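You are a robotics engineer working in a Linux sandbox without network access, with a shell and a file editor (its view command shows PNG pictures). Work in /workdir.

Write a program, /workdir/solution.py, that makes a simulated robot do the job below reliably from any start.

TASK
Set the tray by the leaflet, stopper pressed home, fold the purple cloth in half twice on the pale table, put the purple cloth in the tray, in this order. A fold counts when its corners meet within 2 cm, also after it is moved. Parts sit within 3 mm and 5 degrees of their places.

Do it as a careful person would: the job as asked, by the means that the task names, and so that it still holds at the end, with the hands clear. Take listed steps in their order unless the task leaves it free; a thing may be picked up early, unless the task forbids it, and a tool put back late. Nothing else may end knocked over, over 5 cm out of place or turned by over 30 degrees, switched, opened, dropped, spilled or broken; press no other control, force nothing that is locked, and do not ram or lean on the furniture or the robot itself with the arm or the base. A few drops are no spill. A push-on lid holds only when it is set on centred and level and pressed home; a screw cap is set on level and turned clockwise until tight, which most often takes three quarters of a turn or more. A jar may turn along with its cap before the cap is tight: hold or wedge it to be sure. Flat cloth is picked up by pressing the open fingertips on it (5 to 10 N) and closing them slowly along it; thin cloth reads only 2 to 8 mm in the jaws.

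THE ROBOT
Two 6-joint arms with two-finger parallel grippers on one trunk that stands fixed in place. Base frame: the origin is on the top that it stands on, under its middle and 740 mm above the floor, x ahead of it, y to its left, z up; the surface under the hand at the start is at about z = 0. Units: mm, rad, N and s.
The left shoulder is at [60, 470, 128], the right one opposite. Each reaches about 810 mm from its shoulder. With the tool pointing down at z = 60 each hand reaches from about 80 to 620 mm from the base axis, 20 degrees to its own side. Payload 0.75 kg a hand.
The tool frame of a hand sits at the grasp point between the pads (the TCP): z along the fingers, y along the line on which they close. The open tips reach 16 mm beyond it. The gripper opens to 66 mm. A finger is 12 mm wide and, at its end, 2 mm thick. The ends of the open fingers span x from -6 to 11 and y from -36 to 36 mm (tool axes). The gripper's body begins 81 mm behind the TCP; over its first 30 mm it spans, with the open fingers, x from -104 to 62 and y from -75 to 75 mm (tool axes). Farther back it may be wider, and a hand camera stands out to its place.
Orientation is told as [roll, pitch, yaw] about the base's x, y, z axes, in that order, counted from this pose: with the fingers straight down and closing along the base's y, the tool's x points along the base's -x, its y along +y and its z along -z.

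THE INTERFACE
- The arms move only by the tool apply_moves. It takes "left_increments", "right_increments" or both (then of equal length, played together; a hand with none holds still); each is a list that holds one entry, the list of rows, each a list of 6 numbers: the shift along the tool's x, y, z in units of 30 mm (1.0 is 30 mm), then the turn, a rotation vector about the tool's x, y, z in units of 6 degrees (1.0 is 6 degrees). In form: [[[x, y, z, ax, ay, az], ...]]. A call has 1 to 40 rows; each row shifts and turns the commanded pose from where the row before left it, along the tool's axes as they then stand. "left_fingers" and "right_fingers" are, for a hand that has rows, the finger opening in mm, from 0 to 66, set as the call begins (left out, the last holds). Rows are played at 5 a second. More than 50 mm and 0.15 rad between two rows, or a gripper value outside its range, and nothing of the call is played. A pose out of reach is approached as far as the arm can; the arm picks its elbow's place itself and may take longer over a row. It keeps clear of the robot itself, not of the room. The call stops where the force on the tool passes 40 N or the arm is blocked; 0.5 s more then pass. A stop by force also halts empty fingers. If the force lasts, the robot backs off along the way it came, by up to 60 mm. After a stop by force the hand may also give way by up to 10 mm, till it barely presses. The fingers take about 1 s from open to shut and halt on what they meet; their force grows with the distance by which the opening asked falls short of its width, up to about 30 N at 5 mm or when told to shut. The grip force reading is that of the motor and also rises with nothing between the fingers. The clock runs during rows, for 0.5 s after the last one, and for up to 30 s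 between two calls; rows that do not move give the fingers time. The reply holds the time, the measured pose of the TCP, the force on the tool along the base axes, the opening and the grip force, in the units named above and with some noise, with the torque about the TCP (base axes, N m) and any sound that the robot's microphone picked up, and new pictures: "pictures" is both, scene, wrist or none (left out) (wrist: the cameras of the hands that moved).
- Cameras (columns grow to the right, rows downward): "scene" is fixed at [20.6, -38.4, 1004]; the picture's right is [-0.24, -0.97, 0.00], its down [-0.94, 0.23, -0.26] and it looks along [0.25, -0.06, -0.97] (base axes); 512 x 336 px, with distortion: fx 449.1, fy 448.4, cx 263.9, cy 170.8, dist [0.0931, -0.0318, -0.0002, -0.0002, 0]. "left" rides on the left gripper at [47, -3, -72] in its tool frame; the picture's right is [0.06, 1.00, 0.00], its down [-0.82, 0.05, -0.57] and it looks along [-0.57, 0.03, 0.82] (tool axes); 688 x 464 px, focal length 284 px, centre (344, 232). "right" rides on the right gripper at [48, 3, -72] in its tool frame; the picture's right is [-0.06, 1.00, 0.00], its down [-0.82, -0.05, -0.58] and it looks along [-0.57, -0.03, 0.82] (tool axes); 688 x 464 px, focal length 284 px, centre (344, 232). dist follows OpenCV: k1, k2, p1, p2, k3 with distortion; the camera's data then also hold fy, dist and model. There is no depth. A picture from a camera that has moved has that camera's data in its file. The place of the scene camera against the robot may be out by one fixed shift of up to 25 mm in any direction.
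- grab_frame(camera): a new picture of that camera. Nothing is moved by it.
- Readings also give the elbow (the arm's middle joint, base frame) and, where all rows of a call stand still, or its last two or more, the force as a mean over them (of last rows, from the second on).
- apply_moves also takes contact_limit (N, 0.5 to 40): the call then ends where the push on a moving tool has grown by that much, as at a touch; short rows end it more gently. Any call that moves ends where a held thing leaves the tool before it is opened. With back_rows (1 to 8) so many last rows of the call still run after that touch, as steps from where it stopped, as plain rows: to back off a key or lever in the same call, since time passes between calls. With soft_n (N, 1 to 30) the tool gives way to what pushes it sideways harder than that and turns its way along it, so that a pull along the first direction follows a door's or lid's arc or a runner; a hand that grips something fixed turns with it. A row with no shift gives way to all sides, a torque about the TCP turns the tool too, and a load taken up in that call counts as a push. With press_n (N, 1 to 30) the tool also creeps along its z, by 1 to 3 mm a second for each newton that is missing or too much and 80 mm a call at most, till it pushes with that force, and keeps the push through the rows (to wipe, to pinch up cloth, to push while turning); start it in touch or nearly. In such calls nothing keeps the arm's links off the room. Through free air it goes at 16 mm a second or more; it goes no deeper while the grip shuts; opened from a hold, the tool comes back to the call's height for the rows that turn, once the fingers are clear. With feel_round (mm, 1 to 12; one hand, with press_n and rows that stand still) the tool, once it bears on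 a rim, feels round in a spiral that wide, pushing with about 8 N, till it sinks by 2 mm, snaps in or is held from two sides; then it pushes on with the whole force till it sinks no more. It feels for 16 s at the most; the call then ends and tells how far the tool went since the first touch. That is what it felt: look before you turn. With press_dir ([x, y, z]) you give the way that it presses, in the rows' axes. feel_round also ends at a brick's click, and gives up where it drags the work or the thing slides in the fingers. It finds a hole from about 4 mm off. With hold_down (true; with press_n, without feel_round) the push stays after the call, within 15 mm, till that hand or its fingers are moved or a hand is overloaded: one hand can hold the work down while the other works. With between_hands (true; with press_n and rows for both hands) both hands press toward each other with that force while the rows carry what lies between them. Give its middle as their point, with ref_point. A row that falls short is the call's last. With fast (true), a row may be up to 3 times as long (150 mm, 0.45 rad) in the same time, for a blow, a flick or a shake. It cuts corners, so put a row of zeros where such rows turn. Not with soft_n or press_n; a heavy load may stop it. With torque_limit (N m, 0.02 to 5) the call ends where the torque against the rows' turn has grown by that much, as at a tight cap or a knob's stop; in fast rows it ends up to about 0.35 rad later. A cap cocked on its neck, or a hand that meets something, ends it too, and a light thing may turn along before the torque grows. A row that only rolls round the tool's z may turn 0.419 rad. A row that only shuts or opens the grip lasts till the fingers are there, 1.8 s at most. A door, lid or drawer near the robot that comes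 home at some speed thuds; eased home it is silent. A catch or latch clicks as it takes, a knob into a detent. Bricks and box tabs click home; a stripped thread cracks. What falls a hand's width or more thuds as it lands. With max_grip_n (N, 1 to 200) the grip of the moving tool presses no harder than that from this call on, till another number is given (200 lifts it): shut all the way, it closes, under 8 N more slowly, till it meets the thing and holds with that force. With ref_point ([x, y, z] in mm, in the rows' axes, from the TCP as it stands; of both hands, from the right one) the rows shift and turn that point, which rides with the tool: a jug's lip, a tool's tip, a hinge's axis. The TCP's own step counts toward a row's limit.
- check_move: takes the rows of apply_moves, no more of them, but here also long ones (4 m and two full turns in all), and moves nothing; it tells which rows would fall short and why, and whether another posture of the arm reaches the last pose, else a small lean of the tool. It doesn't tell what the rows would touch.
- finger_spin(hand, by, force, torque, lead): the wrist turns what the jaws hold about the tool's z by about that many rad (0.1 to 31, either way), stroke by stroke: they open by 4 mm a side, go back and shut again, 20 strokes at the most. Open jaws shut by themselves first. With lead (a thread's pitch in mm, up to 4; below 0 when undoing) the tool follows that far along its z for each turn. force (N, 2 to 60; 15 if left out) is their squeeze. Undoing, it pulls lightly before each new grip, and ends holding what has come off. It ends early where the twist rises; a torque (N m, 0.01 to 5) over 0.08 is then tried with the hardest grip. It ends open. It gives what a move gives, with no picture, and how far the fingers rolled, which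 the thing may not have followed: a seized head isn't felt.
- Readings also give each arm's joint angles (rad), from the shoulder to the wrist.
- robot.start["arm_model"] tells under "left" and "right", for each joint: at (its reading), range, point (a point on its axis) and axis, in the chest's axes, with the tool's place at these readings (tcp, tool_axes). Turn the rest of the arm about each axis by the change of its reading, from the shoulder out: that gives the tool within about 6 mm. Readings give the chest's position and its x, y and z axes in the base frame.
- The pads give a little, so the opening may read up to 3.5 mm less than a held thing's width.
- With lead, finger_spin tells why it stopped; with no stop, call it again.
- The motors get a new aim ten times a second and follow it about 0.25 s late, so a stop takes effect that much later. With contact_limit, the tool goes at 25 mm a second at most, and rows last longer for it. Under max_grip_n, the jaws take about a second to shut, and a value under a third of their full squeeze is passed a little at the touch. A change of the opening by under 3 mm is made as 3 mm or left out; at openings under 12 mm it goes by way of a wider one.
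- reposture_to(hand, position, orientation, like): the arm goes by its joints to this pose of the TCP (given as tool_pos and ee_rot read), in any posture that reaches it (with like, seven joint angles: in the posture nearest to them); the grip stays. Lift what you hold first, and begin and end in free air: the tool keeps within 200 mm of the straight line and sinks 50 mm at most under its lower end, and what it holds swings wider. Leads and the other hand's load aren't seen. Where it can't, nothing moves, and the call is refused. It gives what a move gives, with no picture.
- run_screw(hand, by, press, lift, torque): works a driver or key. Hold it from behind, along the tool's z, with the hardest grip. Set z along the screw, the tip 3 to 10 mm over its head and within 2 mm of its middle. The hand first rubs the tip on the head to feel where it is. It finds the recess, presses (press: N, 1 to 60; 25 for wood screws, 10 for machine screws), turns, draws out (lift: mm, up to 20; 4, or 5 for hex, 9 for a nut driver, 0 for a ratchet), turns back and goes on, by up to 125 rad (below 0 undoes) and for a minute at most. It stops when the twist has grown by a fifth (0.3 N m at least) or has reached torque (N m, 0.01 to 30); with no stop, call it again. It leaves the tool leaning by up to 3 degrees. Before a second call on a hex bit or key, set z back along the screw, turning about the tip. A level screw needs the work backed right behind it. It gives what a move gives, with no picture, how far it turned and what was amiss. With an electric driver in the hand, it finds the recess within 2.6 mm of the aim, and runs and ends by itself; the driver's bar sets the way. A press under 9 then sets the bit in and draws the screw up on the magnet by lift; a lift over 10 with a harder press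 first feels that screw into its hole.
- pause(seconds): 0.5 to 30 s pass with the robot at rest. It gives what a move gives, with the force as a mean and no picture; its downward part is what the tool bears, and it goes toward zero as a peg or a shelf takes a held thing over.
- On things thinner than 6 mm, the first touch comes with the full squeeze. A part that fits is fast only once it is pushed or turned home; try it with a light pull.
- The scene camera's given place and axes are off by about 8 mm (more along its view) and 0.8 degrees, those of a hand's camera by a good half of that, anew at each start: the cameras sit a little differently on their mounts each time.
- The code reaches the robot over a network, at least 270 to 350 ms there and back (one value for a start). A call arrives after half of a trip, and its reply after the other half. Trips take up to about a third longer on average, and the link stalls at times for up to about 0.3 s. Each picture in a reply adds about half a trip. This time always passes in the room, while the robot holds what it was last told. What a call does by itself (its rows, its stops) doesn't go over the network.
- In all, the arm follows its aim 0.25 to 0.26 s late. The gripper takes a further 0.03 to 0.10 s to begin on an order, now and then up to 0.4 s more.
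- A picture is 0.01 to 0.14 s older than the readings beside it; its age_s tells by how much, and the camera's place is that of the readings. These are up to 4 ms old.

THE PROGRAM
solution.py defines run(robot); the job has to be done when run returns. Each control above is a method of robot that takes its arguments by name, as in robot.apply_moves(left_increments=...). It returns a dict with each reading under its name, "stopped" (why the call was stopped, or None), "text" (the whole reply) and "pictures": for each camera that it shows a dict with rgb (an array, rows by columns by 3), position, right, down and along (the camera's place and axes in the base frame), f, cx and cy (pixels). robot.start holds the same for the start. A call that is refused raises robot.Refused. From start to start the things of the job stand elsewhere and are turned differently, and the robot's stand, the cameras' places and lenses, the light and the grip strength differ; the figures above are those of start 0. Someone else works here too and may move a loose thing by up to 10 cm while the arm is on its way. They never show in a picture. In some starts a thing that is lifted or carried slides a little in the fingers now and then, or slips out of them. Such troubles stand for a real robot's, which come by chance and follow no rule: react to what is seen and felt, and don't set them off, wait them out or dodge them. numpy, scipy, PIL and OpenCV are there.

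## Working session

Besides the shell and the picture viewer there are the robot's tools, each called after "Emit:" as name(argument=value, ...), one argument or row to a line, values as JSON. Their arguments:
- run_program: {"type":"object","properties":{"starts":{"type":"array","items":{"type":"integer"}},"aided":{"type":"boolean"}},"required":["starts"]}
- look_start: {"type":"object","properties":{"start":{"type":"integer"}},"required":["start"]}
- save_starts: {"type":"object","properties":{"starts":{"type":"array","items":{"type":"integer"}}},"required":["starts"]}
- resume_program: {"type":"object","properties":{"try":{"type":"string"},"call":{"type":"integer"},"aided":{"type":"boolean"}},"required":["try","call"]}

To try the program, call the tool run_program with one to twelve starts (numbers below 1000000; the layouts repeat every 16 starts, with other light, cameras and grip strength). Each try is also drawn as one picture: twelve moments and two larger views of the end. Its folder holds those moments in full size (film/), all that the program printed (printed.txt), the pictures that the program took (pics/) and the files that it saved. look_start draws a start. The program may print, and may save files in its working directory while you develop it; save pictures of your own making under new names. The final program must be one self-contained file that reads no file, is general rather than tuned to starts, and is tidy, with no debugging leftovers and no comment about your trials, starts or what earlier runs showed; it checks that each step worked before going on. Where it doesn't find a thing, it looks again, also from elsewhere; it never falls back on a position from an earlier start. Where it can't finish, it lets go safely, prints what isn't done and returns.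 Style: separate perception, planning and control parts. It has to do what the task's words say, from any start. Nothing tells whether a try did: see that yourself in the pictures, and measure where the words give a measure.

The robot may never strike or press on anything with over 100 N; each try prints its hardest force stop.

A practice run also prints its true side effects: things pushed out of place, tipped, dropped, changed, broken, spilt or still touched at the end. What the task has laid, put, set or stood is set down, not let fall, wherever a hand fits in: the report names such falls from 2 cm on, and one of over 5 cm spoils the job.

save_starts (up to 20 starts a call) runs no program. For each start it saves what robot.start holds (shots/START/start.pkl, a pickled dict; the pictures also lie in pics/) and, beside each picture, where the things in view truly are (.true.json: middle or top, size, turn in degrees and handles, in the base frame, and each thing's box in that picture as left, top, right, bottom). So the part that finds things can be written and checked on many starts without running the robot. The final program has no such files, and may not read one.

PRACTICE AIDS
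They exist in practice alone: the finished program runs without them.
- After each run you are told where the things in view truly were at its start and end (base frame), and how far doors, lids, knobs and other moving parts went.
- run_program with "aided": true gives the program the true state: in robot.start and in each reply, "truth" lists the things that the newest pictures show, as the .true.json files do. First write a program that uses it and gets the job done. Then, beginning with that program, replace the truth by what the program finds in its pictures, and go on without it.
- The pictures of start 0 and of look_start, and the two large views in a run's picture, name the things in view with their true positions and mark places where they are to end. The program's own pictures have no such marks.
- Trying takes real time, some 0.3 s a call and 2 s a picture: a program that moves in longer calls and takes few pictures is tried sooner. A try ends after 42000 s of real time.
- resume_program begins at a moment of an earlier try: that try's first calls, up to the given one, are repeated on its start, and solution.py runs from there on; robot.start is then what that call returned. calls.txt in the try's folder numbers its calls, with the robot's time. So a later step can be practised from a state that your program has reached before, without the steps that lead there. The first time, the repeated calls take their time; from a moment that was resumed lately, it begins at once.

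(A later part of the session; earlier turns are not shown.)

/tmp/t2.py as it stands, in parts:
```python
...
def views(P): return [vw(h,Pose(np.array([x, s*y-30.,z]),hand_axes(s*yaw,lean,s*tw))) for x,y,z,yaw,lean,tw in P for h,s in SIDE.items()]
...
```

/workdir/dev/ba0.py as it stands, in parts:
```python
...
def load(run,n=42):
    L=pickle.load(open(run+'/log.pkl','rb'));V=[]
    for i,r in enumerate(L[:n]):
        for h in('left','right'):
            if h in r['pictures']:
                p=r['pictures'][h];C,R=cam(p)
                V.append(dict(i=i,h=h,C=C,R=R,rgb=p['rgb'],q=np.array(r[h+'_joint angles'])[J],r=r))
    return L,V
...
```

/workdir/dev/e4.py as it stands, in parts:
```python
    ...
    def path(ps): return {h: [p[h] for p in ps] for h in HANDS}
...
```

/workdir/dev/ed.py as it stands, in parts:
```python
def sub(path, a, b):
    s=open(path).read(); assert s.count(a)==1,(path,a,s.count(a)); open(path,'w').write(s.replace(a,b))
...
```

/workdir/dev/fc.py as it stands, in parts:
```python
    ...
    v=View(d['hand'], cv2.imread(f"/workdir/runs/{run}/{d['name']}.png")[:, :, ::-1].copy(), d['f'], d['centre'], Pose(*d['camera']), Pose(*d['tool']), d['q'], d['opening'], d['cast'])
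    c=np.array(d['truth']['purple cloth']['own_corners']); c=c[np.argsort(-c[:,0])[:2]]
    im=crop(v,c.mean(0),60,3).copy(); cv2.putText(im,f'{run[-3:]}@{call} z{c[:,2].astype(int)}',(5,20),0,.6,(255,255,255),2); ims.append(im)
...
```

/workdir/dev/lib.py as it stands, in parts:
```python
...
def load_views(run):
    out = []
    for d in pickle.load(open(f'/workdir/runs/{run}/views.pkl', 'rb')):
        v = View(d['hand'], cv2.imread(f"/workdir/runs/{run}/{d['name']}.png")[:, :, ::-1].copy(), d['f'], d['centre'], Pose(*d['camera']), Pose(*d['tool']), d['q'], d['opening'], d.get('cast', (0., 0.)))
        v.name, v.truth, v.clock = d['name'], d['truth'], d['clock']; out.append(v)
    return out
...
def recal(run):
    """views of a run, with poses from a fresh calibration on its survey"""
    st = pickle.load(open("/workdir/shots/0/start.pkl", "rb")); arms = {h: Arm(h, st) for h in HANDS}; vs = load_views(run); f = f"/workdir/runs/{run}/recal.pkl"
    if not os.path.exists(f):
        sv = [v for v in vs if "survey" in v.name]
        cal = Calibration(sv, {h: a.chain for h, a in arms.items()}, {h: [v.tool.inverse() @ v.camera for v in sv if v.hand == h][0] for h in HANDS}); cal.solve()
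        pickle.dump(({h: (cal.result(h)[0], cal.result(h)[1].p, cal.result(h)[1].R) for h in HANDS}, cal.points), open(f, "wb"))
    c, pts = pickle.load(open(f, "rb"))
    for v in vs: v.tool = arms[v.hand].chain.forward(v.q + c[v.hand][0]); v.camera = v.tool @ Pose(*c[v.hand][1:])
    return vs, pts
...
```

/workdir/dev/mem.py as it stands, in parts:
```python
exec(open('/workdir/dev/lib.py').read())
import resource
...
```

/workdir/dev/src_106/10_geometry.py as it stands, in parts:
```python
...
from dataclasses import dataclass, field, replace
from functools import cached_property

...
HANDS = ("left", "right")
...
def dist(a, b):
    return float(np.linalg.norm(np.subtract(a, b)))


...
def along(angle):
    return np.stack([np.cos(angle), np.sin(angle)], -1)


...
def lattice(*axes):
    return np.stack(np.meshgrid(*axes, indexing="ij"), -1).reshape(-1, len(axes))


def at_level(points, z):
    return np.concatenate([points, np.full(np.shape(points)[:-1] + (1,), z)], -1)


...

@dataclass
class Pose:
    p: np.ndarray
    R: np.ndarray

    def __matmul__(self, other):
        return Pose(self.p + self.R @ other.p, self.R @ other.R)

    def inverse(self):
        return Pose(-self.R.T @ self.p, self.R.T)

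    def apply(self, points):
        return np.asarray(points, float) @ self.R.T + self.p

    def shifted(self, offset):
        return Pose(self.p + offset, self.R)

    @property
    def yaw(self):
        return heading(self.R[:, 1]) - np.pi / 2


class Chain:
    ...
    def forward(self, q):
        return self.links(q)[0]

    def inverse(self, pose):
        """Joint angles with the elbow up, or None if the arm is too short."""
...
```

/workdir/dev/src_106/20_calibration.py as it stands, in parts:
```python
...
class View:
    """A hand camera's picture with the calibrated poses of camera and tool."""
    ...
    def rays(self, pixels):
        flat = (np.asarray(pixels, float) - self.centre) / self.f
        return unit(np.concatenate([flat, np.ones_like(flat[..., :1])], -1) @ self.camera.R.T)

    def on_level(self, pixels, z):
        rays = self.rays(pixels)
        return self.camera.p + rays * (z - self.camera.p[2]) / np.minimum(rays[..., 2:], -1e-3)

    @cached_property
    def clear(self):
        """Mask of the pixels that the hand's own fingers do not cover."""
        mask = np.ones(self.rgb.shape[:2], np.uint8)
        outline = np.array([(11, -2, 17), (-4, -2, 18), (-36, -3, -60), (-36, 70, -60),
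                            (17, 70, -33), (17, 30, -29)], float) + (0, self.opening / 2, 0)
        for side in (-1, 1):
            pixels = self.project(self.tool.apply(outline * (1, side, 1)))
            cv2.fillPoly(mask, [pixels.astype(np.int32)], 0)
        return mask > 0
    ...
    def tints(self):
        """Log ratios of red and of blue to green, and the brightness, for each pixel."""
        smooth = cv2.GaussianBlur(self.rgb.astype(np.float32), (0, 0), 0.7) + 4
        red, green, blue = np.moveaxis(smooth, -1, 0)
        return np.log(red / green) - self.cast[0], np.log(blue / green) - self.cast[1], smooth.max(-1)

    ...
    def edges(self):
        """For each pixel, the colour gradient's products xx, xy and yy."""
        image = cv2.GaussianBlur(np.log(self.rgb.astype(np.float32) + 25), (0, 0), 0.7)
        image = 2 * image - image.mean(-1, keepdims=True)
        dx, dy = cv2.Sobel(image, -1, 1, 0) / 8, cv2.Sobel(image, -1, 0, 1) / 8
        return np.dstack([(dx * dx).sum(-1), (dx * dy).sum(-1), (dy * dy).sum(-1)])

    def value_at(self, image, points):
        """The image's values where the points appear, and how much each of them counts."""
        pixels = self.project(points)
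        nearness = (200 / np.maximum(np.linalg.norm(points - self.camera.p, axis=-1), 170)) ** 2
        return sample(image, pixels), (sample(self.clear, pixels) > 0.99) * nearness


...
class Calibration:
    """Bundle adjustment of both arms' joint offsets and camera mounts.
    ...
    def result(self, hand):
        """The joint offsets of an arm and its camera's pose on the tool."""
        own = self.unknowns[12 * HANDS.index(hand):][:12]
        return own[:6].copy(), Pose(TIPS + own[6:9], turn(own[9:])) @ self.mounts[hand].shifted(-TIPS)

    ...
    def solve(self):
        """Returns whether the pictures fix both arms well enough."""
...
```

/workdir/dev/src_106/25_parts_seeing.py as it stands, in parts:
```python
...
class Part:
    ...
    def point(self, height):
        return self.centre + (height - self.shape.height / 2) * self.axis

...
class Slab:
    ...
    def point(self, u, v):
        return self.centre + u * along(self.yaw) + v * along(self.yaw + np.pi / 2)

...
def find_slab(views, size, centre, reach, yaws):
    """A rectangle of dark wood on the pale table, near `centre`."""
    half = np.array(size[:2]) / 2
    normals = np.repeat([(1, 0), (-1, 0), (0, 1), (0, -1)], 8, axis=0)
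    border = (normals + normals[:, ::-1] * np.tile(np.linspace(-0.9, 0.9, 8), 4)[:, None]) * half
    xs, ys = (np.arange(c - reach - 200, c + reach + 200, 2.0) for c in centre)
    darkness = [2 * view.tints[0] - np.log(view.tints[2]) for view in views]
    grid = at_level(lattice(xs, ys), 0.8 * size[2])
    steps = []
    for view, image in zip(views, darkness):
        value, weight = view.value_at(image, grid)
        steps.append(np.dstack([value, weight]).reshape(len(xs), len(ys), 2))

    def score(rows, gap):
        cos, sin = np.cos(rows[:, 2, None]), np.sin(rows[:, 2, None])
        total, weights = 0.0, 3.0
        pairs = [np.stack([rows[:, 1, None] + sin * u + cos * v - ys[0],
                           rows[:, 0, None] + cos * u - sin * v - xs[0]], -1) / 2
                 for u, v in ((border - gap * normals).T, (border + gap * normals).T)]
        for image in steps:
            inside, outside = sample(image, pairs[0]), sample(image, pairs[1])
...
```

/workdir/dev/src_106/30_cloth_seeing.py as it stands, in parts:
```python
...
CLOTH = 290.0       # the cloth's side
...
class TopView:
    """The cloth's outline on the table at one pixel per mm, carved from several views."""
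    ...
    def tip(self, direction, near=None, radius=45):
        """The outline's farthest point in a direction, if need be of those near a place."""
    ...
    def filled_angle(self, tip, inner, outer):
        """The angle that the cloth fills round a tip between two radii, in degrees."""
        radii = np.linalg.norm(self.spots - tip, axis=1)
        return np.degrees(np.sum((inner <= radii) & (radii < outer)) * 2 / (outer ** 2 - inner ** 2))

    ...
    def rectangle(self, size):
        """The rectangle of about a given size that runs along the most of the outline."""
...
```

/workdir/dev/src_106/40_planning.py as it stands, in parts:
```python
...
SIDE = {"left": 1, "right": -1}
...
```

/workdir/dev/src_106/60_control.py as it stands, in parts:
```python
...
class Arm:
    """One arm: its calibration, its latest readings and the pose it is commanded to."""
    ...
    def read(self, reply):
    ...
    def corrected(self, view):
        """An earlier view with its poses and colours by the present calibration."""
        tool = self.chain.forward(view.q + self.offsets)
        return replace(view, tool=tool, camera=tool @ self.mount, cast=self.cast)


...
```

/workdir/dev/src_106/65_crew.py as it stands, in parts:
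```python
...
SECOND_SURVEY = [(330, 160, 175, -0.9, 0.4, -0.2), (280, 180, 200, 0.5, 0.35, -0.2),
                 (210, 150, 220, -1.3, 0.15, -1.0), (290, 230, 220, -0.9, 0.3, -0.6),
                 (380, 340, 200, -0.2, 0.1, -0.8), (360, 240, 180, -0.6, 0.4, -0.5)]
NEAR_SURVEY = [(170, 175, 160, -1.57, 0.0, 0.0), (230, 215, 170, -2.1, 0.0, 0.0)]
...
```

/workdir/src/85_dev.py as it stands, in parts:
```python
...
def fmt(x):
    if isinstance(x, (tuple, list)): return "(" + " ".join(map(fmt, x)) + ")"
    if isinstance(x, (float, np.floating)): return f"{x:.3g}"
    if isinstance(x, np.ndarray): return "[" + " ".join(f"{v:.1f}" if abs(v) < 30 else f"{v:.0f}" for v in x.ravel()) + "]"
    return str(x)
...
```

```bash
cd /workdir && cat > /tmp/e1.py <<'E'
exec(open('/workdir/dev/ed.py').read())
G='/workdir/src/10_geometry.py'; C='/workdir/src/20_calibration.py'; P='/workdir/src/25_parts_seeing.py'; M='/workdir/src/90_main.py'
sub(G,"from functools import cached_property","from functools import cached_property, lru_cache")
sub(C,"@dataclass\nclass View:","@dataclass(eq=False)\nclass View:")
sub(C,"    @cached_property\n    def tints(self):","    @property\n    @lru_cache(maxsize=6)\n    def tints(self):")
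sub(C,"    @cached_property\n    def edges(self):","    @property\n    @lru_cache(maxsize=6)\n    def edges(self):")
sub(P,"""    darkness = [2 * view.tints[0] - np.log(view.tints[2]) for view in views]
    grid = at_level(lattice(xs, ys), 0.8 * size[2])
    steps = []
    for view, image in zip(views, darkness):
        value, weight = view.value_at(image, grid)
        steps.append(np.dstack([value, weight]).reshape(len(xs), len(ys), 2))
""","""    grid = at_level(lattice(xs, ys), 0.8 * size[2])
    steps = []
    for view in views:
        darkness, weight = view.value_at(2 * view.tints[0] - np.log(view.tints[2]), grid)
        steps.append(np.dstack([darkness, weight]).reshape(len(xs), len(ys), 2).astype(np.float32))
""")
E
python3 /tmp/e1.py && python3 dev/mem.py 106_start181; grep -n "cal \|opened" runs/106_start189/log.txt | head; python3 - <<'E'
import pickle,collections
ds=pickle.load(open('/workdir/runs/106_start189/views.pkl','rb'))
print([d['name'] for d in ds if 'over' in d['name'] and 'hover' not in d['name']][:12]); print(collections.Counter(d['name'].split('_')[1] for d in ds))
E
```

```text
import                       now 90 peak 90  cpu 0.5
52
views                        now 107 peak 107  cpu 0.6
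tracks                       now 165 peak 280  cpu 4.5
solve                        now 166 peak 166  cpu 4.8
310
leaflet                      now 178 peak 178  cpu 4.8
cast                         now 202 peak 202  cpu 5.2
34 views                     now 202 peak 202  cpu 5.4
tray                         now 260 peak 285  cpu 6.8
board                        now 287 peak 287  cpu 7.7
shirt                        now 288 peak 288  cpu 8.4
cloth                        now 288 peak 288  cpu 9.6
flask                        now 288 peak 288  cpu 12.9
(array([ 347.3, -528.3,   23.2]), np.float64(0.6486315151408676))
stopper                      now 250 peak 288  cpu 27.7
(array([ 394. , -559.7,   14.2]), np.float64(0.5524150893046927))
bowl                         now 263 peak 263  cpu 29.3
(array([467.4,  -1. ,  21.1]), np.float64(0.5952819655975785))
top                          now 261 peak 308  cpu 30.7
1:9 t=29 cal True Leaflet(foot=np.float64(530.0), slant=np.float64(0.010000000000000231)) 250 [0.9 3.0]
163:518 t=1120 opened [308 2.7] [244 280] -0.573 0.911 [-0.8 -2.0 2.0 2.3] 1.95 1.77 1.47
171:538 t=1181 opened [314 8.5] [245 279] -1.15 0.844 [7.6 3.7 3.8 0.7] 3.89 2.32 2.14
179:556 t=1235 opened [312 3.8] [250 282] -0.573 0.955 [3.6 1.0 5.5 1.6] 1.84 2.29 1.67
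187:575 t=1290 opened [315 -1.0] [248 280] 2.99 0.948 [3.1 5.9 4.0 1.7] 3.14 2.69 2.74
195:596 t=1347 opened [317 -3.3] [240 282] 2.85 0.937 [8.0 0.8 3.7 10.2] 2.02 1.92 2.04
203:615 t=1402 opened [314 -2.4] [248 280] 2.71 0.928 [0.6 3.3 4.0 2.7] 1.87 2.75 2.18
222:665 t=1542 opened [301 -8.7] [274 278] 7.01 0.77 [4.8 2.8 9.8 6.6] 1.55 3.48 2.98
225:671 t=1561 opened [302 -8.9] [274 278] 7.15 0.771 [4.6 3.3 9.8 6.7] 1.48 3.2 2.89
233:691 t=1622 opened [315 2.1] [239 280] -1.86 0.796 [15.7 1.3 5.0 6.0] 2.81 2.23 3.25
['d231_over_left', 'd232_over_right', 'd233_over_left', 'd234_over_right', 'd239_over_left', 'd240_over_right', 'd241_over_left', 'd242_over_right', 'd247_over_left', 'd248_over_right', 'd249_over_left', 'd250_over_right']
Counter({'look': 132, 'over': 124, 'survey': 88, 'hover': 38, 'held': 23, 'check': 15})
```

```bash
cd /workdir && cat > dev/cal9.py <<'E'
exec(open('/workdir/dev/lib.py').read())
os.chdir('/tmp')
run=sys.argv[1]
ds=pickle.load(open(f'/workdir/runs/{run}/views.pkl','rb'))
def mk(d): return View(d['hand'], cv2.imread(f"/workdir/runs/{run}/{d['name']}.png")[:, :, ::-1].copy(), d['f'], d['centre'], Pose(*d['camera']), Pose(*d['tool']), d['q'], d['opening'], d.get('cast', (0., 0.)))
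st = pickle.load(open("/workdir/shots/0/start.pkl", "rb")); arms = {h: Arm(h, st) for h in HANDS}
S=[d for d in ds if 'survey' in d['name']]; O=[d for d in ds if '_over_' in d['name']]
first=[mk(d) for d in S[:18]]
nom={h: [v.tool.inverse() @ v.camera for v in first if v.hand == h][0] for h in HANDS}
def raw(d):
    v=mk(d); t=arms[v.hand].chain.forward(v.q); return replace(v,tool=t,camera=t@nom[v.hand])
def is_at(d,P): 
    s=SIDE[d['hand']]; return any(dist(d['tool'][0],(p[0],s*p[1]-30,p[2]))<12 for p in P)
second=[d for d in S[18:] if is_at(d,SECOND_SURVEY)][:12]; near=[d for d in S[18:] if is_at(d,NEAR_SURVEY)][:4]
print(len(second),len(near))
for tag,extra in (('first',[]),('second',second),('near',near),('both',second+near),('over',O[:4]),('all',second+near+O[:4])):
    if tag!='first' and not extra: continue
    cal=Calibration(first+[raw(d) for d in extra],{h:a.chain for h,a in arms.items()},nom); cal.solve()
    for h,a in arms.items(): a.offsets,a.mount=cal.result(h); a.cast=[d['cast'] for d in O if d['hand']==h][0]
    hands=np.array([HANDS.index(v.hand) for v in cal.views])[cal.view_of]; both=sum(len(set(hands[cal.point_of==p]))>1 for p in range(len(cal.points)))
    out=[]
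    for k in (4,8):
        top=TopView([arms[d['hand']].corrected(mk(d)) for d in O[k:k+4]]); s=top.rectangle(np.array([len(top.spots)/CLOTH,CLOTH]))
        c=np.array(O[k+3]['truth']['purple cloth']['own_corners']); c=c[np.argsort(c[:,0])[:2]]; c=c[np.argsort(-c[:,1])]
        out+= [np.array(s.size[:2]), s.point(-s.size[0]/2,s.size[1]/2)-c[0,:2], s.point(-s.size[0]/2,-s.size[1]/2)-c[1,:2]]
    P=cal.points; tb=P[(np.abs(P[:,2])<5)]
    print(tag,len(P),'shared',both,'table',len(tb),fmt(np.median(tb[:,2])),fmt(cal.unknowns[:6]*1000),fmt(cal.unknowns[12:18]*1000),'doubt',fmt(cal.doubt[:,:6]*1000),'\n    ',fmt(out), 'mount',fmt([cal.mounts[h].p-nom[h].p for h in HANDS]))
E
python3 dev/cal9.py 106_start189
```

```text
12 4
first 250 shared 139 table 35 0.0587 [15.4 6.0 -3.6 -29.0 -36 13.0] [-2.5 5.9 -1.9 -31 6.9 -52] doubt [1.9 3.3 4.6 0.8 2.7 7.9 2.1 3.3 4.7 0.9 3.0 7.9] 
     ([245 279] [1.7 8.3] [2.4 -3.6] [250 282] [2.1 -11.0] [-1.7 -3.5]) mount ([-0.3 -0.3 1.3] [-3.9 3.5 -4.8])
second 625 shared 275 table 100 -0.0964 [19.7 5.0 -4.6 -28.3 -33 13.7] [-1.7 -1.7 6.7 -31 4.4 -49] doubt [1.2 2.0 2.8 0.7 1.8 7.8 1.4 2.0 2.9 0.6 2.0 7.8] 
     ([245 280] [-0.6 7.2] [0.8 -5.7] [250 282] [0.3 -11.5] [-3.5 -4.9]) mount ([-0.2 -0.3 1.1] [-3.6 3.6 -5.2])
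near 267 shared 142 table 44 -0.124 [15.4 3.9 -0.7 -28.9 -37 13.8] [-1.9 6.0 -2.1 -31 7.2 -52] doubt [1.7 3.0 4.0 0.8 2.5 7.8 2.0 3.0 4.4 0.9 3.0 7.9] 
     ([245 280] [1.1 8.5] [2.5 -3.9] [249 282] [1.9 -10.3] [-1.9 -3.7]) mount ([-0.2 -0.3 1.1] [-3.8 3.6 -5.0])
both 678 shared 282 table 123 -0.189 [19.3 4.7 -3.8 -28.3 -33 14.2] [-1.5 -1.1 6.3 -31 4.2 -49] doubt [1.1 1.8 2.5 0.6 1.7 7.8 1.3 1.8 2.6 0.6 1.9 7.8] 
     ([245 280] [-0.5 7.3] [0.9 -5.6] [250 282] [-0.0 -11.3] [-3.8 -4.8]) mount ([-0.1 -0.3 0.9] [-3.6 3.6 -5.3])
over 317 shared 176 table 64 -0.616 [17.0 8.1 -5.8 -29.0 -35 14.0] [-3.3 3.4 1.6 -31 5.0 -51] doubt [1.4 2.4 3.7 0.8 2.4 7.8 1.6 2.2 3.5 0.8 2.4 7.9] 
     ([244 280] [1.7 7.7] [3.1 -5.2] [249 282] [2.1 -11.3] [-1.7 -4.7]) mount ([-0.3 -0.3 1.3] [-3.9 3.5 -4.8])
all 776 shared 319 table 185 -0.215 [18.9 6.4 -4.3 -28.3 -34 14.5] [-1.6 -0.3 6.8 -31 3.2 -48] doubt [1.0 1.6 2.3 0.6 1.6 7.8 1.2 1.5 2.2 0.6 1.7 7.8] 
     ([244 280] [0.1 7.5] [1.5 -6.0] [249 283] [0.5 -11.1] [-3.3 -5.1]) mount ([-0.1 -0.3 0.9] [-3.6 3.6 -5.2])
```

```bash
cd /workdir && grep -n "overview" runs/106_start189/log.txt | head -8; python3 - <<'E'
import cv2,glob,numpy as np
R='/workdir/runs/106_start189/'
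t=[cv2.imread(f) for f in sorted(glob.glob(R+'d2*_Tover.png'))[2:3]]
a=[cv2.imread(R+n+'.png') for n in ('d247_over_left','d248_over_right')]
top=np.zeros((520,1376,3),np.uint8); top[:,:750]=t[0]
cv2.imwrite('/workdir/v/a.png',np.vstack([np.hstack(a),top]))
E
```

```text
162:518 t=1120 overview cloth (184 -135 1) (383 -132 2) (391 144 1) (184 158 10) open 0.78 top 17
170:538 t=1181 overview cloth (392 -127 2) (186 -124 1) (193 143 1) (381 158 14) open 0.78 top 25
178:556 t=1235 overview cloth (188 -132 1) (399 -131 3) (398 146 2) (187 157 17) open 0.8 top 17
186:575 t=1290 overview cloth (415 -131 2) (198 -144 1) (182 128 1) (385 151 25) open 0.8 top 25
194:596 t=1347 overview cloth (204 -149 1) (410 -129 2) (380 134 4) (189 143 17) open 0.77 top 30
202:615 t=1402 overview cloth (410 -134 2) (196 -145 1) (181 129 1) (391 148 28) open 0.8 top 28
221:665 t=1542 overview cloth (445 -122 12) (188 -157 1) (148 98 1) (430 134 7) open 0.87 top 18
224:671 t=1561 overview cloth (445 -122 12) (188 -157 1) (148 98 1) (430 134 7) open 0.87 top 18
```

View /workdir/v/a.png

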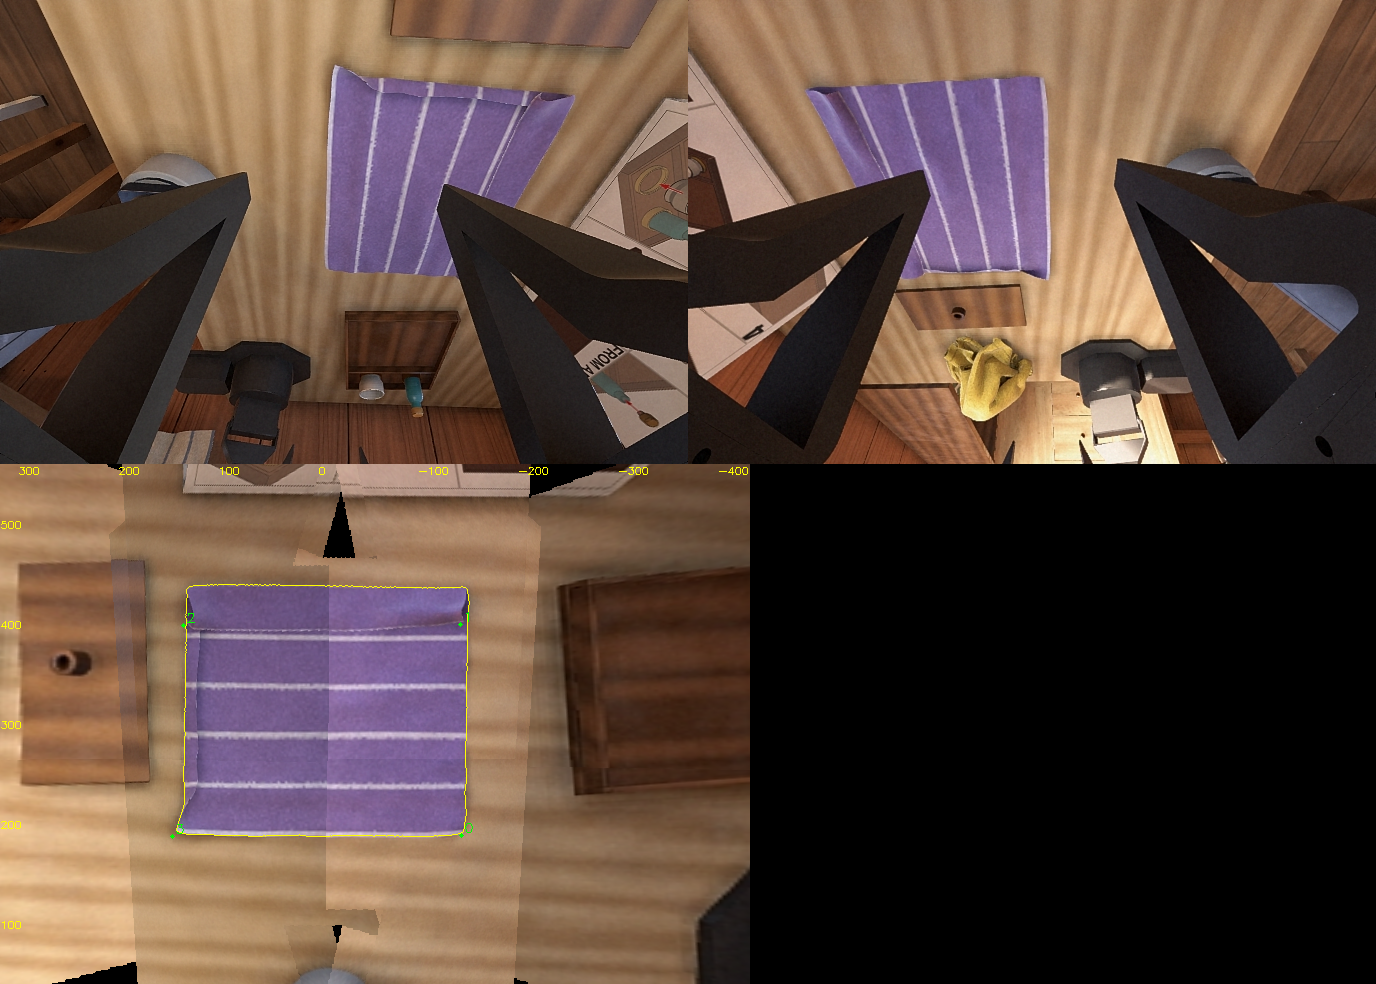

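```bash
cd /workdir; cat dev/s2.py; python3 dev/s2.py 106 2>&1 | cut -c1-420 | head -90
```

```text
import sys,glob,re,numpy as np
# one compact line per attempt
for d in sorted(glob.glob(f'/workdir/runs/{sys.argv[1]}*'),key=lambda d:int(d.split('start')[-1])):
    back=0; out='== '+d.split('/')[-1]
    for l in open(d+'/log.txt'):
        w=l.split()
        if len(w)<3: continue
        k=w[2]; c=np.array([[int(v) for v in m] for m in re.findall(r'\((-?\d+) (-?\d+) (-?\d+)\)',l)]); br=[[float(x) for x in b.split()] for b in re.findall(r'\[([-\d. ]+)\]',l)]
        if k=='laid': back=int(w[4]=='-1')
        if k=='SPREAD': out+=f'\n {w[0]} {w[1]} '
        elif k=='TRAY': out+=f' tray {w[0]} {w[1]}'
        elif k=='line': out+=f" {w[3][0].upper()}{np.argmax(c[:,1]*(1 if w[3]=='left' else -1)) if len(c) else ''}:{w[4]}"
        elif k=='flank': out+='f'
        elif k=='pair': out+=f' P{w[3]}{w[4]}'
        elif k=='laid': out+=f" LAY{w[3]}{'-' if w[4]=='-1' else ''}@{w[0]}" 
        elif k=='TIP': out+=' tip'+'/'.join(f'({b[0]:.0f},{b[1]:.0f},{b[2]:.0f})' for b in br)
        elif k=='grabbed': out+=f' grab{w[3]}'
        elif k=='bent' and br: out+=f'>({br[0][0]:.0f},{br[0][1]:.0f},{br[0][2]:.0f})'
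        elif k=='HEIGHT': out+=f' H{"-"*(w[4]=="-1")}{w[3]}/'+(str(c[np.argsort(c[:,0]*(-1 if w[4]=='-1' else 1))[:2 if np.ptp(c[:,0])>100 else 4],2].max()) if len(c) else '')
        elif k=='UNFOLD': out+=' UNFOLD\n   '
        elif k=='stroked': out+=' stroke'
        elif k=='opened' and br[1][0]>170 and float(l.split(']')[2].split()[1])>.35: out+=f' O({br[1][0]:.0f}x{br[1][1]:.0f} {br[2][1-back]:.0f},{br[2][2+back]:.0f})'
        elif k=='sheet': out+=f" S{w[3]}@{w[0]}(ex {br[1][0]:.0f},{br[1][1]:.0f} sup {l.split(']')[2].split()[1]} c{max(br[2]):.0f} s{max(br[3]):.1f} T{'/'.join(re.findall(r'[0-9]+',l.split('TRUE')[-1])) if 'TRUE' in l else ''})"
        elif k=='scooped': out+=f" scoop{w[3]}"
        elif k in('SETBACK','DONE'): out+=' !'+' '.join(w[2+(k=='SETBACK'):])[:48]+'!'
        elif k=='[stop]': out+=' [stop '+' '.join(w[3:])[:25]+']'
    print(out)
== 106_start176 tray 153 t=337
 163 t=373  L2:321 P141shhx R0:370 P241sth= LAY0@228 O(215x288 2,3) LAY0@244 O(247x292 -1,16) stroke tip(-16,-12,2)/(-26,-3,1) O(246x292 -2,17) LAY0@278 O(224x289 3,1) LAY0-@296 O(249x291 2,13) tip(-12,4,4)/(-16,1,8) O(249x290 2,12) LAY0@329 O(258x290 4,6) LAY0@347 O(237x292 -2,11) tip(-14,4,9)/(-11,5,1) O(237x292 -2,11) LAY1@371 S1@377(ex 8,-1 sup 0.878 c8 s3.9 T18/23/294) H5.29/19 H12.5/19 H8.07/11 LAY2@407 S2@412(
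== 106_start177 tray 226 t=556
 236 t=591  R1:246 R1:238 L3:301 P175shhx R0:242 R0:265 L3:292 P205sth= LAY0@341 O(209x250 3,128)
 347 t=953  L2:390 P236sth= LAY0@383 O(218x274 -2,37) stroke stroke tip(-34,-22,3)/(-41,-32,1) O(219x274 -2,40) LAY0@425 O(247x282 21,-3) stroke tip(-22,21,4)/(-31,10,1) O(247x282 22,-3) LAY0-@458 O(247x287 -1,24) stroke tip(-19,16,16)/(-19,23,17) O(249x286 -0,20) LAY0-@489 O(250x286 19,-1) stroke tip(-18,-14,15)/(-21,-16,15) O(250x286 19,-1) LAY0@521 O(270x288 -2,12) tip(-11,-15,6)/(-14,-7,1) O(270x287 -1,12) LAY0@5
 729 t=1969  L2:302 R0:302 P240shh= LAY0@781 O(230x276 26,13) stroke tip(-21,14,7)/(-32,6,1) tip(-8,-14,11)/(-10,-12,1) O(228x276 21,12) LAY0@819 O(233x284 2,22) stroke tip(-20,2,2)/(-27,-10,1) O(232x283 2,20) LAY0-@853 O(265x289 18,5) stroke tip(-14,-4,17)/(-16,-4,17) grab0.8>(-10,-1,14) O(266x288 7,4) LAY0-@896 O(220x289 -2,12) tip(-12,1,8)/(-13,4,9) O(220x289 -2,12) LAY0@920 O(277x290 4,1) LAY0@938 O(242x294 3,13)
== 106_start179 tray 181 t=373
 191 t=408  L3:312 P203shhx L0:284 R2:287 P252stt R2:369 P234mth= LAY0@295 O(257x286 85,4)
 301 t=747  R2:378 P247mth= LAY0@337 O(283x266 38,1) stroke stroke tip(-37,-10,9)/(-69,-30,1) O(283x267 39,1) LAY0@384 O(219x281 -1,4) LAY0-@401 O(248x288 10,7) tip(-4,-12,0)/(-2,-15,1) O(248x288 10,7) LAY0@424 O(273x292 2,3) LAY0@442 O(238x292 6,1) LAY1@458 S1@464(ex 8,-9 sup 0.834 c5 s6.7 T6/22/303)
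 464 t=1243  R0:328 P237sthx [stop stopped in row 5 (right h] R3:344 P228stt R0:246 R0:248 L1:345 P263mhh= LAY0@587 O(265x290 14,3) tip(-13,-4,0)/(-22,5,1) O(266x290 13,2) LAY0@611 O(232x292 5,2) LAY0-@628 O(248x292 12,2) tip(-12,-4,10)/(-12,-4,12) O(248x292 12,2) LAY0@650 O(270x292 4,3) LAY0@666 O(231x294 12,2) tip(-13,4,5)/(-9,3,1) O(230x294 12,0) LAY0@689 O(233x294 8,4) LAY0-@708 O(230x295 10,3) tip(-9,-1,10)/(-12
 783 t=2183  R0:339 P225mhhx R3:236 R3:262 L0:275 P127mthx L3:253 L3:264 R2:261 R2:257 L3:332 P281mhh= LAY0@932 O(240x292 12,9) tip(-11,-3,7)/(-6,-1,7) O(240x292 12,8) LAY0@954 O(231x290 4,20) stroke tip(-14,-9,12)/(-16,-6,13) grab1.3>(-10,-5,4) O(232x290 6,11) LAY0@992 O(237x291 10,4) tip(-8,5,1)/(-4,6,3) O(237x291 11,3) LAY1@1016 S1@1022(ex 7,-3 sup 0.807 c8 s4.8 T11/12/294) H8.97/8 H7.79/8 H4.41/8 LAY2@1052 S2@105
== 106_start180 tray 132 t=311
 142 t=347  L3:302 R1:303 P262shh= [stop stopped in row 4 (right h] LAY0@198 O(238x292 3,6) LAY0@215 O(240x293 5,4) LAY1@232 S1@238(ex 11,-4 sup 0.834 c13 s4.4 T10/19/301) H14.9/1
 240 t=646  L0:232 R3:286 R3:290 P203mtt R1:311 P149stt R3:321 [stop stopped in row 4 (left ha] L1:349 [stop stopped in row 4 (right h] [stop stopped in row 4 (right h] P228mth= LAY0@382 O(258x286 6,4) LAY0@400 O(244x291 13,3) tip(-12,-2,13)/(-6,-4,13) grab1.3>(2,-1,6) O(244x289 5,4) LAY1@434 S1@440(ex 8,0 sup 0.883 c6 s4.0 T7/9/295) H13.6/5
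 442 t=1284  R2:295 L0:272 R2:309 L0:354 P262mhh= LAY0@511 O(221x290 -2,4) LAY0@527 O(247x292 16,4) stroke tip(-10,5,14)/(-4,2,13) grab1>(-3,-0,12) O(245x292 8,4) LAY1@568 S1@574(ex 8,-6 sup 0.816 c12 s5.7 T14/20/301) H4.7/1 H5.1/1 LAY2@596 S2@601(ex 23,6 sup 0.628 c26 s11.5 T7/11/48)
 601 t=1790  L0:375 P267shh= LAY0@633 O(232x290 2,12) tip(-11,4,11)/(-7,8,11) grab1.7>(3,7,8) O(235x292 4,8) LAY0@667 O(236x292 11,3) tip(-9,7,17)/(-4,4,16) grab1>(-3,5,13) O(236x292 10,3) LAY1@701 S1@707(ex 12,-3 sup 0.888 c5 s3.2 T7/14/302) H5.25/1 H3.46/1 LAY2@728 S2@733(ex 10,0 sup 0.809 c11 s6.4 T9/9/32) scoop2 S2@758(ex 2,3 sup 0.532 c67 s67.0 T6/10/42) !the cloth does not lie well in the tray!
 768 t=2312  R3:226 R3:226 L1:326 P258mhh= LAY0@819 O(250x288 20,4) stroke tip(-14,2,17)/(-10,-1,18) grab1.3>(1,-1,14) O(252x290 6,4) LAY0@860 O(234x294 4,12) tip(-12,3,10)/(-11,8,10) grab1.3>(-6,8,12) O(235x293 4,12) LAY1@894 S1@900(ex 10,-2 sup 0.909 c6 s3.4 T4/24/295) H11.4/1 H9.12/1 H3.57/1 LAY2@931 S2@936(ex 8,0 sup 0.875 c9 s4.4 T8/9/21) scoop2.3 S2@961(ex 1,6 sup 0.954 c5 s2.2 T8/9/19) !DONE TRUE pairs 8 9 max
== 106_start181
== 106_start182
== 106_start184 tray 184 t=389
 194 t=426  L3:351 P275shh= LAY0@232 O(236x291 3,1) LAY0@250 O(247x293 5,5) LAY1@268 S1@274(ex 8,0 sup 0.913 c7 s2.7 T9/20/296) H11.8/8
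 276 t=675  R3:374 P276mhh= LAY0@310 O(245x294 1,-1) LAY0@328 O(235x294 5,7) LAY1@345 S1@351(ex 7,-2 sup 0.843 c7 s3.8 T3/5/297) H11.6/1
 353 t=932  R3:369 P277shh= LAY0@389 O(219x291 4,2) LAY0@408 O(233x292 6,5) LAY1@425 S1@431(ex 6,-0 sup 0.871 c10 s3.4 T5/7/298) H13.5/6
 433 t=1179  R0:361 P251mthx R3:234 R3:284 !the cloth has slipped out of the fingers!
 504 t=1411  L3:355 P212sthx L0:249 L0:259 [stop stopped in row 4 (right h] R1:354 P269mhh= LAY0@594 O(252x292 2,13) tip(-13,1,9)/(-11,4,11) O(252x292 2,13) LAY0@618 O(249x294 8,2) LAY1@636 S1@642(ex 8,0 sup 0.897 c7 s3.2 T4/18/298) H12.7/8
 644 t=1860  R1:377 P281shh= LAY0@679 O(236x290 4,9) tip(-9,-0,14)/(-7,-0,15) grab1.2>(2,3,11) O(236x290 4,2) LAY0@714 O(248x294 6,-0) LAY1@730 S1@736(ex 8,0 sup 0.913 c6 s3.0 T1/6/296) H13.5/1
 738 t=2156  R2:335 P209sthx [stop stopped in row 5 (right h] R2:454 P173mthx L2:339 P254shh= LAY0@838 O(216x284 -2,18) stroke tip(-11,-17,4)/(-9,-15,5) O(216x284 -2,20) LAY0@870 O(246x292 13,3) tip(-10,9,2)/(-6,6,1) O(246x291 13,3) LAY0-@894 O(249x292 -2,6) LAY0@912 O(244x294 5,3) LAY0@928 O(225x292 4,13) tip(-9,-9,8)/(-7,-8,10) O(225x292 4,12) LAY0@951 O(236x290 12,2) tip(-10,8,3)/(-6,6,1) O(236x290 11,2) LAY1@975 
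== 106_start185 tray 176 t=375
 186 t=410  L3:278 L3:268 R1:369 P263mhh= LAY0@244 O(243x294 2,1) LAY0@264 O(246x294 6,2) LAY1@282 S1@288(ex 6,-1 sup 0.899 c7 s3.0 T4/4/297) H-1.01/6 H5.92/6 LAY2@312 S2@317(ex 4,5 sup 0.952 c7 s2.7 T4/5/12) scoop2.6 S2@344(ex 2,2 sup 0.96 c4 s2.5 T2/5/9) !DONE TRUE pairs 2 5 max 9!
== 106_start186 tray 232 t=506
 242 t=541  R2:174 R2:196 L0:353 P235mth= LAY0@298 O(230x286 -1,2) LAY0@316 O(241x290 5,-1) LAY1@334 S1@340(ex 5,-5 sup 0.834 c4 s3.9 T4/7/298) H2.72/2 H1.02/2 LAY2@361 S2@366(ex 6,-2 sup 0.924 c9 s2.5 T7/8/17) scoop2.4 S2@393(ex 4,6 sup 0.925 c5 s3.4 T5/7/13) !DONE TRUE pairs 5 7 max 13!
== 106_start187 [stop stopped in row 7 (right h] !a move was cut short: stopped in row 7 (right ha!
== 106_start188 tray 168 t=358
 178 t=394  L3:325 P253sht L2:187 L0:197 R1:263 R1:282 P167mtt R2:161 R2:259 L1:299 P176sht R2:249 R2:286 L0:256 R2:283 R2:297 P222mht [stop stopped in row 4 (right h] R2:377 P221mth= LAY0@417 O(233x285 17,-2)
 423 t=1208  R2:363 P256mhh= LAY0@455 O(254x286 23,-2) stroke tip(-17,9,10)/(-15,14,8) grab1.6>(-6,19,12) O(246x288 17,-2) LAY0@495 O(210x290 4,32) stroke stroke tip(-25,-10,17)/(-35,-13,21) grab1.4>(-16,-9,12) O(210x290 4,11) LAY0@550 O(224x292 18,2) stroke tip(-20,1,13)/(-18,7,12) grab1.2>(-12,4,5) O(224x290 11,2) LAY0@590 O(244x287 4,22) stroke tip(-18,-15,12)/(-23,-20,14) O(244x286 4,21) LAY0@624 O(242x289 14,4) 
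 636 t=1815  L1:347 P270mhh= LAY0@674 O(238x288 3,1) LAY0@692 O(236x288 3,11) tip(-10,-4,15)/(-15,-10,15) grab0.8>(-6,-5,10) O(237x289 3,4) LAY1@728 S1@734(ex 8,-6 sup 0.789 c8 s6.4 T12/22/303) H10.9/1 !the left hand cannot pinch at [406. -81.]!
 747 t=2158  R1:352 [stop stopped in row 40 (right ] !a move was cut short: stopped in row 40 (right h!
 786 t=2309  L2:265 [stop stopped in row 4 (right h] R0:271 R1:287 P232mht R0:344 P268mhh= LAY0@886 O(243x286 8,-2) LAY0@902 O(231x288 3,15) stroke tip(-12,-6,3)/(-17,-12,1) O(231x288 3,13) LAY0@934 O(233x290 6,2) LAY0-@952 O(233x290 4,6) LAY0@971 O(242x290 6,3) LAY0@989
== 106_start189 tray 456 t=942
 466 t=977  L3:341 P259shh= LAY0@512 O(244x280 -2,2) LAY0@532 O(245x279 4,4) LAY0@550 O(250x282 1,6) LAY0@569 O(248x280 6,4) LAY0@590 O(240x282 1,4) LAY0@609 O(248x280 3,4)
 615 t=1402  R1:337 P262mhh= LAY0@659 O(274x278 3,10) tip(-12,-7,8)/(-8,-1,1) O(274x278 3,10) LAY0@685 O(239x280 1,5) LAY0@704 O(250x280 2,11) tip(-13,-7,8)/(-8,-1,1) O(250x280 2,11) LAY0@729 O(246x281 3,5) LAY0-@747 O(250x280 2,17) stroke tip(-13,-1,12)/(-18,-1,15) grab1.6>(-12,-2,12) O(251x280 2,8) LAY0@794 O(248x280 3,5)
 800 t=1922  R0:338 P260mhh= LAY0@846 O(244x277 6,0) LAY0@866 O(243x278 5,16) stroke tip(-12,-10,3)/(-22,2,1) O(243x278 7,13) LAY0@903 O(220x280 4,0) LAY0-@921 O(251x278 4,17) stroke tip(-11,1,8)/(-15,2,11) O(251x278 4,10) LAY0@958 O(265x279 6,8)
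 964 t=2366  L3:335 P267mhh= LAY0@998 O(228x277 8,18) stroke tip(-4,-3,1)/(-1,-1,1) O(229x277 7,5) LAY0@1035 O(245x278 1,24) stroke tip(-18,-6,1)/(-27,6,1) O(245x278 0,18) LAY0@1070 O(242x281 5,5) LAY0-@1088 O(280x278 1,19) stroke tip(-15,4,11)/(-19,5,13) grab1.2>(-12,3,10) O(279x278 -0,8) LAY0@1135 O(272x277 10,3) tip(-6,10,12)/(-2,7,20) grab1.6>(-6,13,1) O(269x282 10,5) LAY0@1170
```

```bash
cd /workdir && grep -h "\[stop\]" runs/106_start*/log.txt | cut -c1-220 | sed 's/^[0-9]* t=[0-9]* *//' | sed 's/[0-9.]\+/N/g' | sort | uniq -c; grep -B4 -A3 "row 40" runs/106_start188/log.txt | cut -c1-260; grep -B3 -A3 "row 7" runs/106_start187/log.txt | cut -c1-260; python3 dev/s2.py 106_start176; python3 dev/s2.py 106_start179 | cut -c400-;  python3 dev/s2.py 106_start177 | cut -c400-; python3 dev/s2.py 106_start184 | cut -c400-
```

```text
      1 [stop] stopped in row N (left hand): the held thing left the tool; the commanded pose is now the measured one ()
     10 [stop] stopped in row N (right hand): the held thing left the tool; the commanded pose is now the measured one ()
758 t=2209 line right 352 cloth (236 -174 13) (273 -378 52) (268 -237 1) (203 -37 6) open 0.41 top 60
758 t=2209 hem [0.5 1.1 1.0 0.6 -0.1 -0.5 -0.9 -1.1 -1.4 -1.6 -1.6] [-2.3]
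765 t=2224 pinch (left) 40 (([0.8 -0.8 2.5] 8.1)) 4.2 (1.8) (1.8)
766 t=2228 holding ((right 1.6 7.8) (left 1.8 33.3))
768 t=2246   [stop] stopped in row 40 (right hand): the held thing left the tool; the commanded pose is now the measured one ()
768 t=2246 SETBACK a move was cut short: stopped in row 40 (right hand): the held thing left the tool; the commanded pose is now the measured one
786 t=2309 SPREAD 1 left [259 65] True 91 cloth (317 12 9) (214 -11 6) (323 10 9) (301 40 22) open 0.24 top 47
796 t=2335 pinch (left) 40 (([0.0 -0.4 3.0] 6.2)) 3.8 (1.8) (1.8)
797 t=2340 holding ((left 1.8 33.1))
12 t=54 seen right flask [436 76 36] tilt 0 sup 0.75 | err [6.3 -3.4 0.5] 0 last 0.747
20 t=66 gripped [0.8 -0.2 0.1] 35 27.2
21 t=67 held [-1.8 -0.2 1.6] [-3.3 -0.0 1.5] 0.735
22 t=70   [stop] stopped in row 7 (right hand): the held thing left the tool; the commanded pose is now the measured one ()
22 t=70 SETBACK a move was cut short: stopped in row 7 (right hand): the held thing left the tool; the commanded pose is now the measured one
33 t=106 found flask [421 -2.4 18.8] tilt 90 sup 0.73 | err [6.1 -4.4 0.8] 90
33 t=106 found stopper [324 279 22.0] tilt 1 sup 0.70 | err [6.4 -5.0 1.0] 0
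33 t=106 found bowl [231 313 30] tilt 0 sup 0.77 | err [5.9 -6.2 1.4] 0
== 106_start176 tray 153 t=337
 163 t=373  L2:321 P141shhx R0:370 P241sth= LAY0@228 O(215x288 2,3) LAY0@244 O(247x292 -1,16) stroke tip(-16,-12,2)/(-26,-3,1) O(246x292 -2,17) LAY0@278 O(224x289 3,1) LAY0-@296 O(249x291 2,13) tip(-12,4,4)/(-16,1,8) O(249x290 2,12) LAY0@329 O(258x290 4,6) LAY0@347 O(237x292 -2,11) tip(-14,4,9)/(-11,5,1) O(237x292 -2,11) LAY1@371 S1@377(ex 8,-1 sup 0.878 c8 s3.9 T18/23/294) H5.29/19 H12.5/19 H8.07/11 LAY2@407 S2@412(ex 8,0 sup 0.81 c9 s7.2 T11/19/30) scoop2.2 S2@439(ex 2,4 sup 0.923 c5 s3.9 T10/10/17) !DONE TRUE pairs 10 10 max 17!



3) tip(-9,-1,10)/(-12,3,14) grab1.3>(-2,1,4) O(231x294 3,2) LAY0@742 O(242x293 3,3) LAY0@759 O(235x294 8,2) LAY1@775 S1@781(ex 10,-6 sup 0.857 c12 s4.3 T7/8/297) H14.3/6
41/8 LAY2@1052 S2@1057(ex 5,1 sup 0.923 c6 s3.7 T5/8/15) scoop2.3 S2@1082(ex 2,3 sup 0.946 c5 s2.8 T3/5/16) !DONE TRUE pairs 3 5 max 16!


270x287 -1,12) LAY0@545 O(237x287 16,-4) stroke tip(-20,12,7)/(-27,2,1) O(238x286 18,-3) LAY0@577 O(236x290 -0,21) stroke tip(-17,-20,6)/(-23,-11,1) O(236x290 1,19) LAY0-@609 O(248x290 17,0) stroke tip(-16,-4,15)/(-19,-6,16) grab1.1>(-8,-2,12) O(248x290 5,0) LAY0-@655 O(246x290 2,15) stroke tip(-12,6,14)/(-12,10,14) grab1.1>(-3,6,10) O(247x290 2,5) LAY0@699 O(247x290 3,-2) LAY0@717 O(237x289 2,11) tip(-8,-9,1)/(-2,-8,1) O(237x289 1,10)
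0@938 O(242x294 3,13) tip(-14,-2,10)/(-10,7,1) O(242x294 3,14) LAY0@961 O(234x291 6,3) LAY0-@982 O(242x294 1,15) stroke tip(-15,-3,12)/(-17,1,15) grab1.3>(-10,1,12) O(243x294 1,10) LAY0@1026 O(248x289 12,2) tip(-8,10,1)/(-6,8,1) O(249x289 12,2) LAY0@1050 O(245x292 3,20) stroke tip(-20,-11,4)/(-26,1,1) O(250x290 3,23) LAY0@1082







6x290 11,2) LAY1@975 S1@981(ex 8,-2 sup 0.812 c18 s7.2 T9/11/296)
```

```bash
cd /workdir && cat > dev/fc2.py <<'E'
exec(open('/workdir/dev/lib.py').read())
import re
os.chdir('/tmp')
for d in sorted(glob.glob('/workdir/runs/10[0-9]_start*')):
    if not os.path.exists(d+'/log.txt'): continue
    L=open(d+'/log.txt').read().split('\n'); ds=None
    for l in L:
        if 'HEIGHT' not in l or 'cloth' not in l: continue
        w=l.split(); t=float(w[1][2:]); H=float(w[3])
        if H<8: continue
        ds=ds or pickle.load(open(d+'/views.pkl','rb'))
        try: e=[e for e in ds if 'look' in e['name'] and e['clock']<t+.6][-1]
        except IndexError: continue
        im=cv2.imread(f"{d}/{e['name']}.png")
        if im is None: continue
        v=View(e['hand'], im[:, :, ::-1].copy(), e['f'], e['centre'], Pose(*e['camera']), Pose(*e['tool']), e['q'], e['opening'], e.get('cast',(0.,0.)))
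        c=np.array(e['truth']['purple cloth']['own_corners']); out=along(v.tool.yaw); c=c[np.argsort(-c[:,:2]@out)[:2]]
        top=TopView([v],0.0); tip=top.tip(out,c[:,:2].mean(0),80)
        print(d[-12:],w[0],w[4][:7],'H',H,'z',c[:,2].astype(int),'d %.0f'%dist(*c),'fill',[int(top.filled_angle(tip,*r)) for r in ((5,12),(12,25),(25,40),(8,30))])
E
python3 dev/fc2.py
```

```text
104_start175 492 inf H 11.4 z [9 1] d 9 fill [73, 66, 72, 68]
104_start175 501 pressed H 9.2 z [7 1] d 7 fill [82, 82, 85, 83]
106_start176 380 inf H 12.5 z [ 1 19] d 23 fill [74, 64, 70, 66]
106_start176 389 pressed H 8.07 z [ 1 11] d 12 fill [85, 71, 78, 74]
106_start179 783 12.3 H 14.3 z [13 11] d 7 fill [91, 84, 86, 85]
106_start179 1024 13.9 H 8.97 z [5 2] d 12 fill [135, 111, 102, 111]
106_start180 240 9.27 H 14.9 z [ 1 16] d 19 fill [72, 63, 71, 65]
106_start180 442 10.6 H 13.6 z [10  1] d 9 fill [124, 95, 82, 94]
106_start180 902 13.4 H 11.4 z [7 1] d 24 fill [130, 99, 93, 100]
106_start180 911 pressed H 9.12 z [4 1] d 23 fill [137, 107, 98, 107]
106_start184 276 9.33 H 11.8 z [ 1 17] d 20 fill [67, 62, 70, 64]
106_start184 353 9.85 H 11.6 z [11  9] d 3 fill [74, 65, 68, 66]
106_start184 433 10.3 H 13.5 z [11 13] d 5 fill [76, 67, 75, 68]
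106_start184 644 11.7 H 12.7 z [11 10] d 4 fill [105, 85, 77, 84]
106_start184 738 12.3 H 13.5 z [12 11] d 6 fill [108, 87, 76, 86]
106_start188 736 12.2 H 10.9 z [8 1] d 12 fill [102, 86, 93, 89]
```

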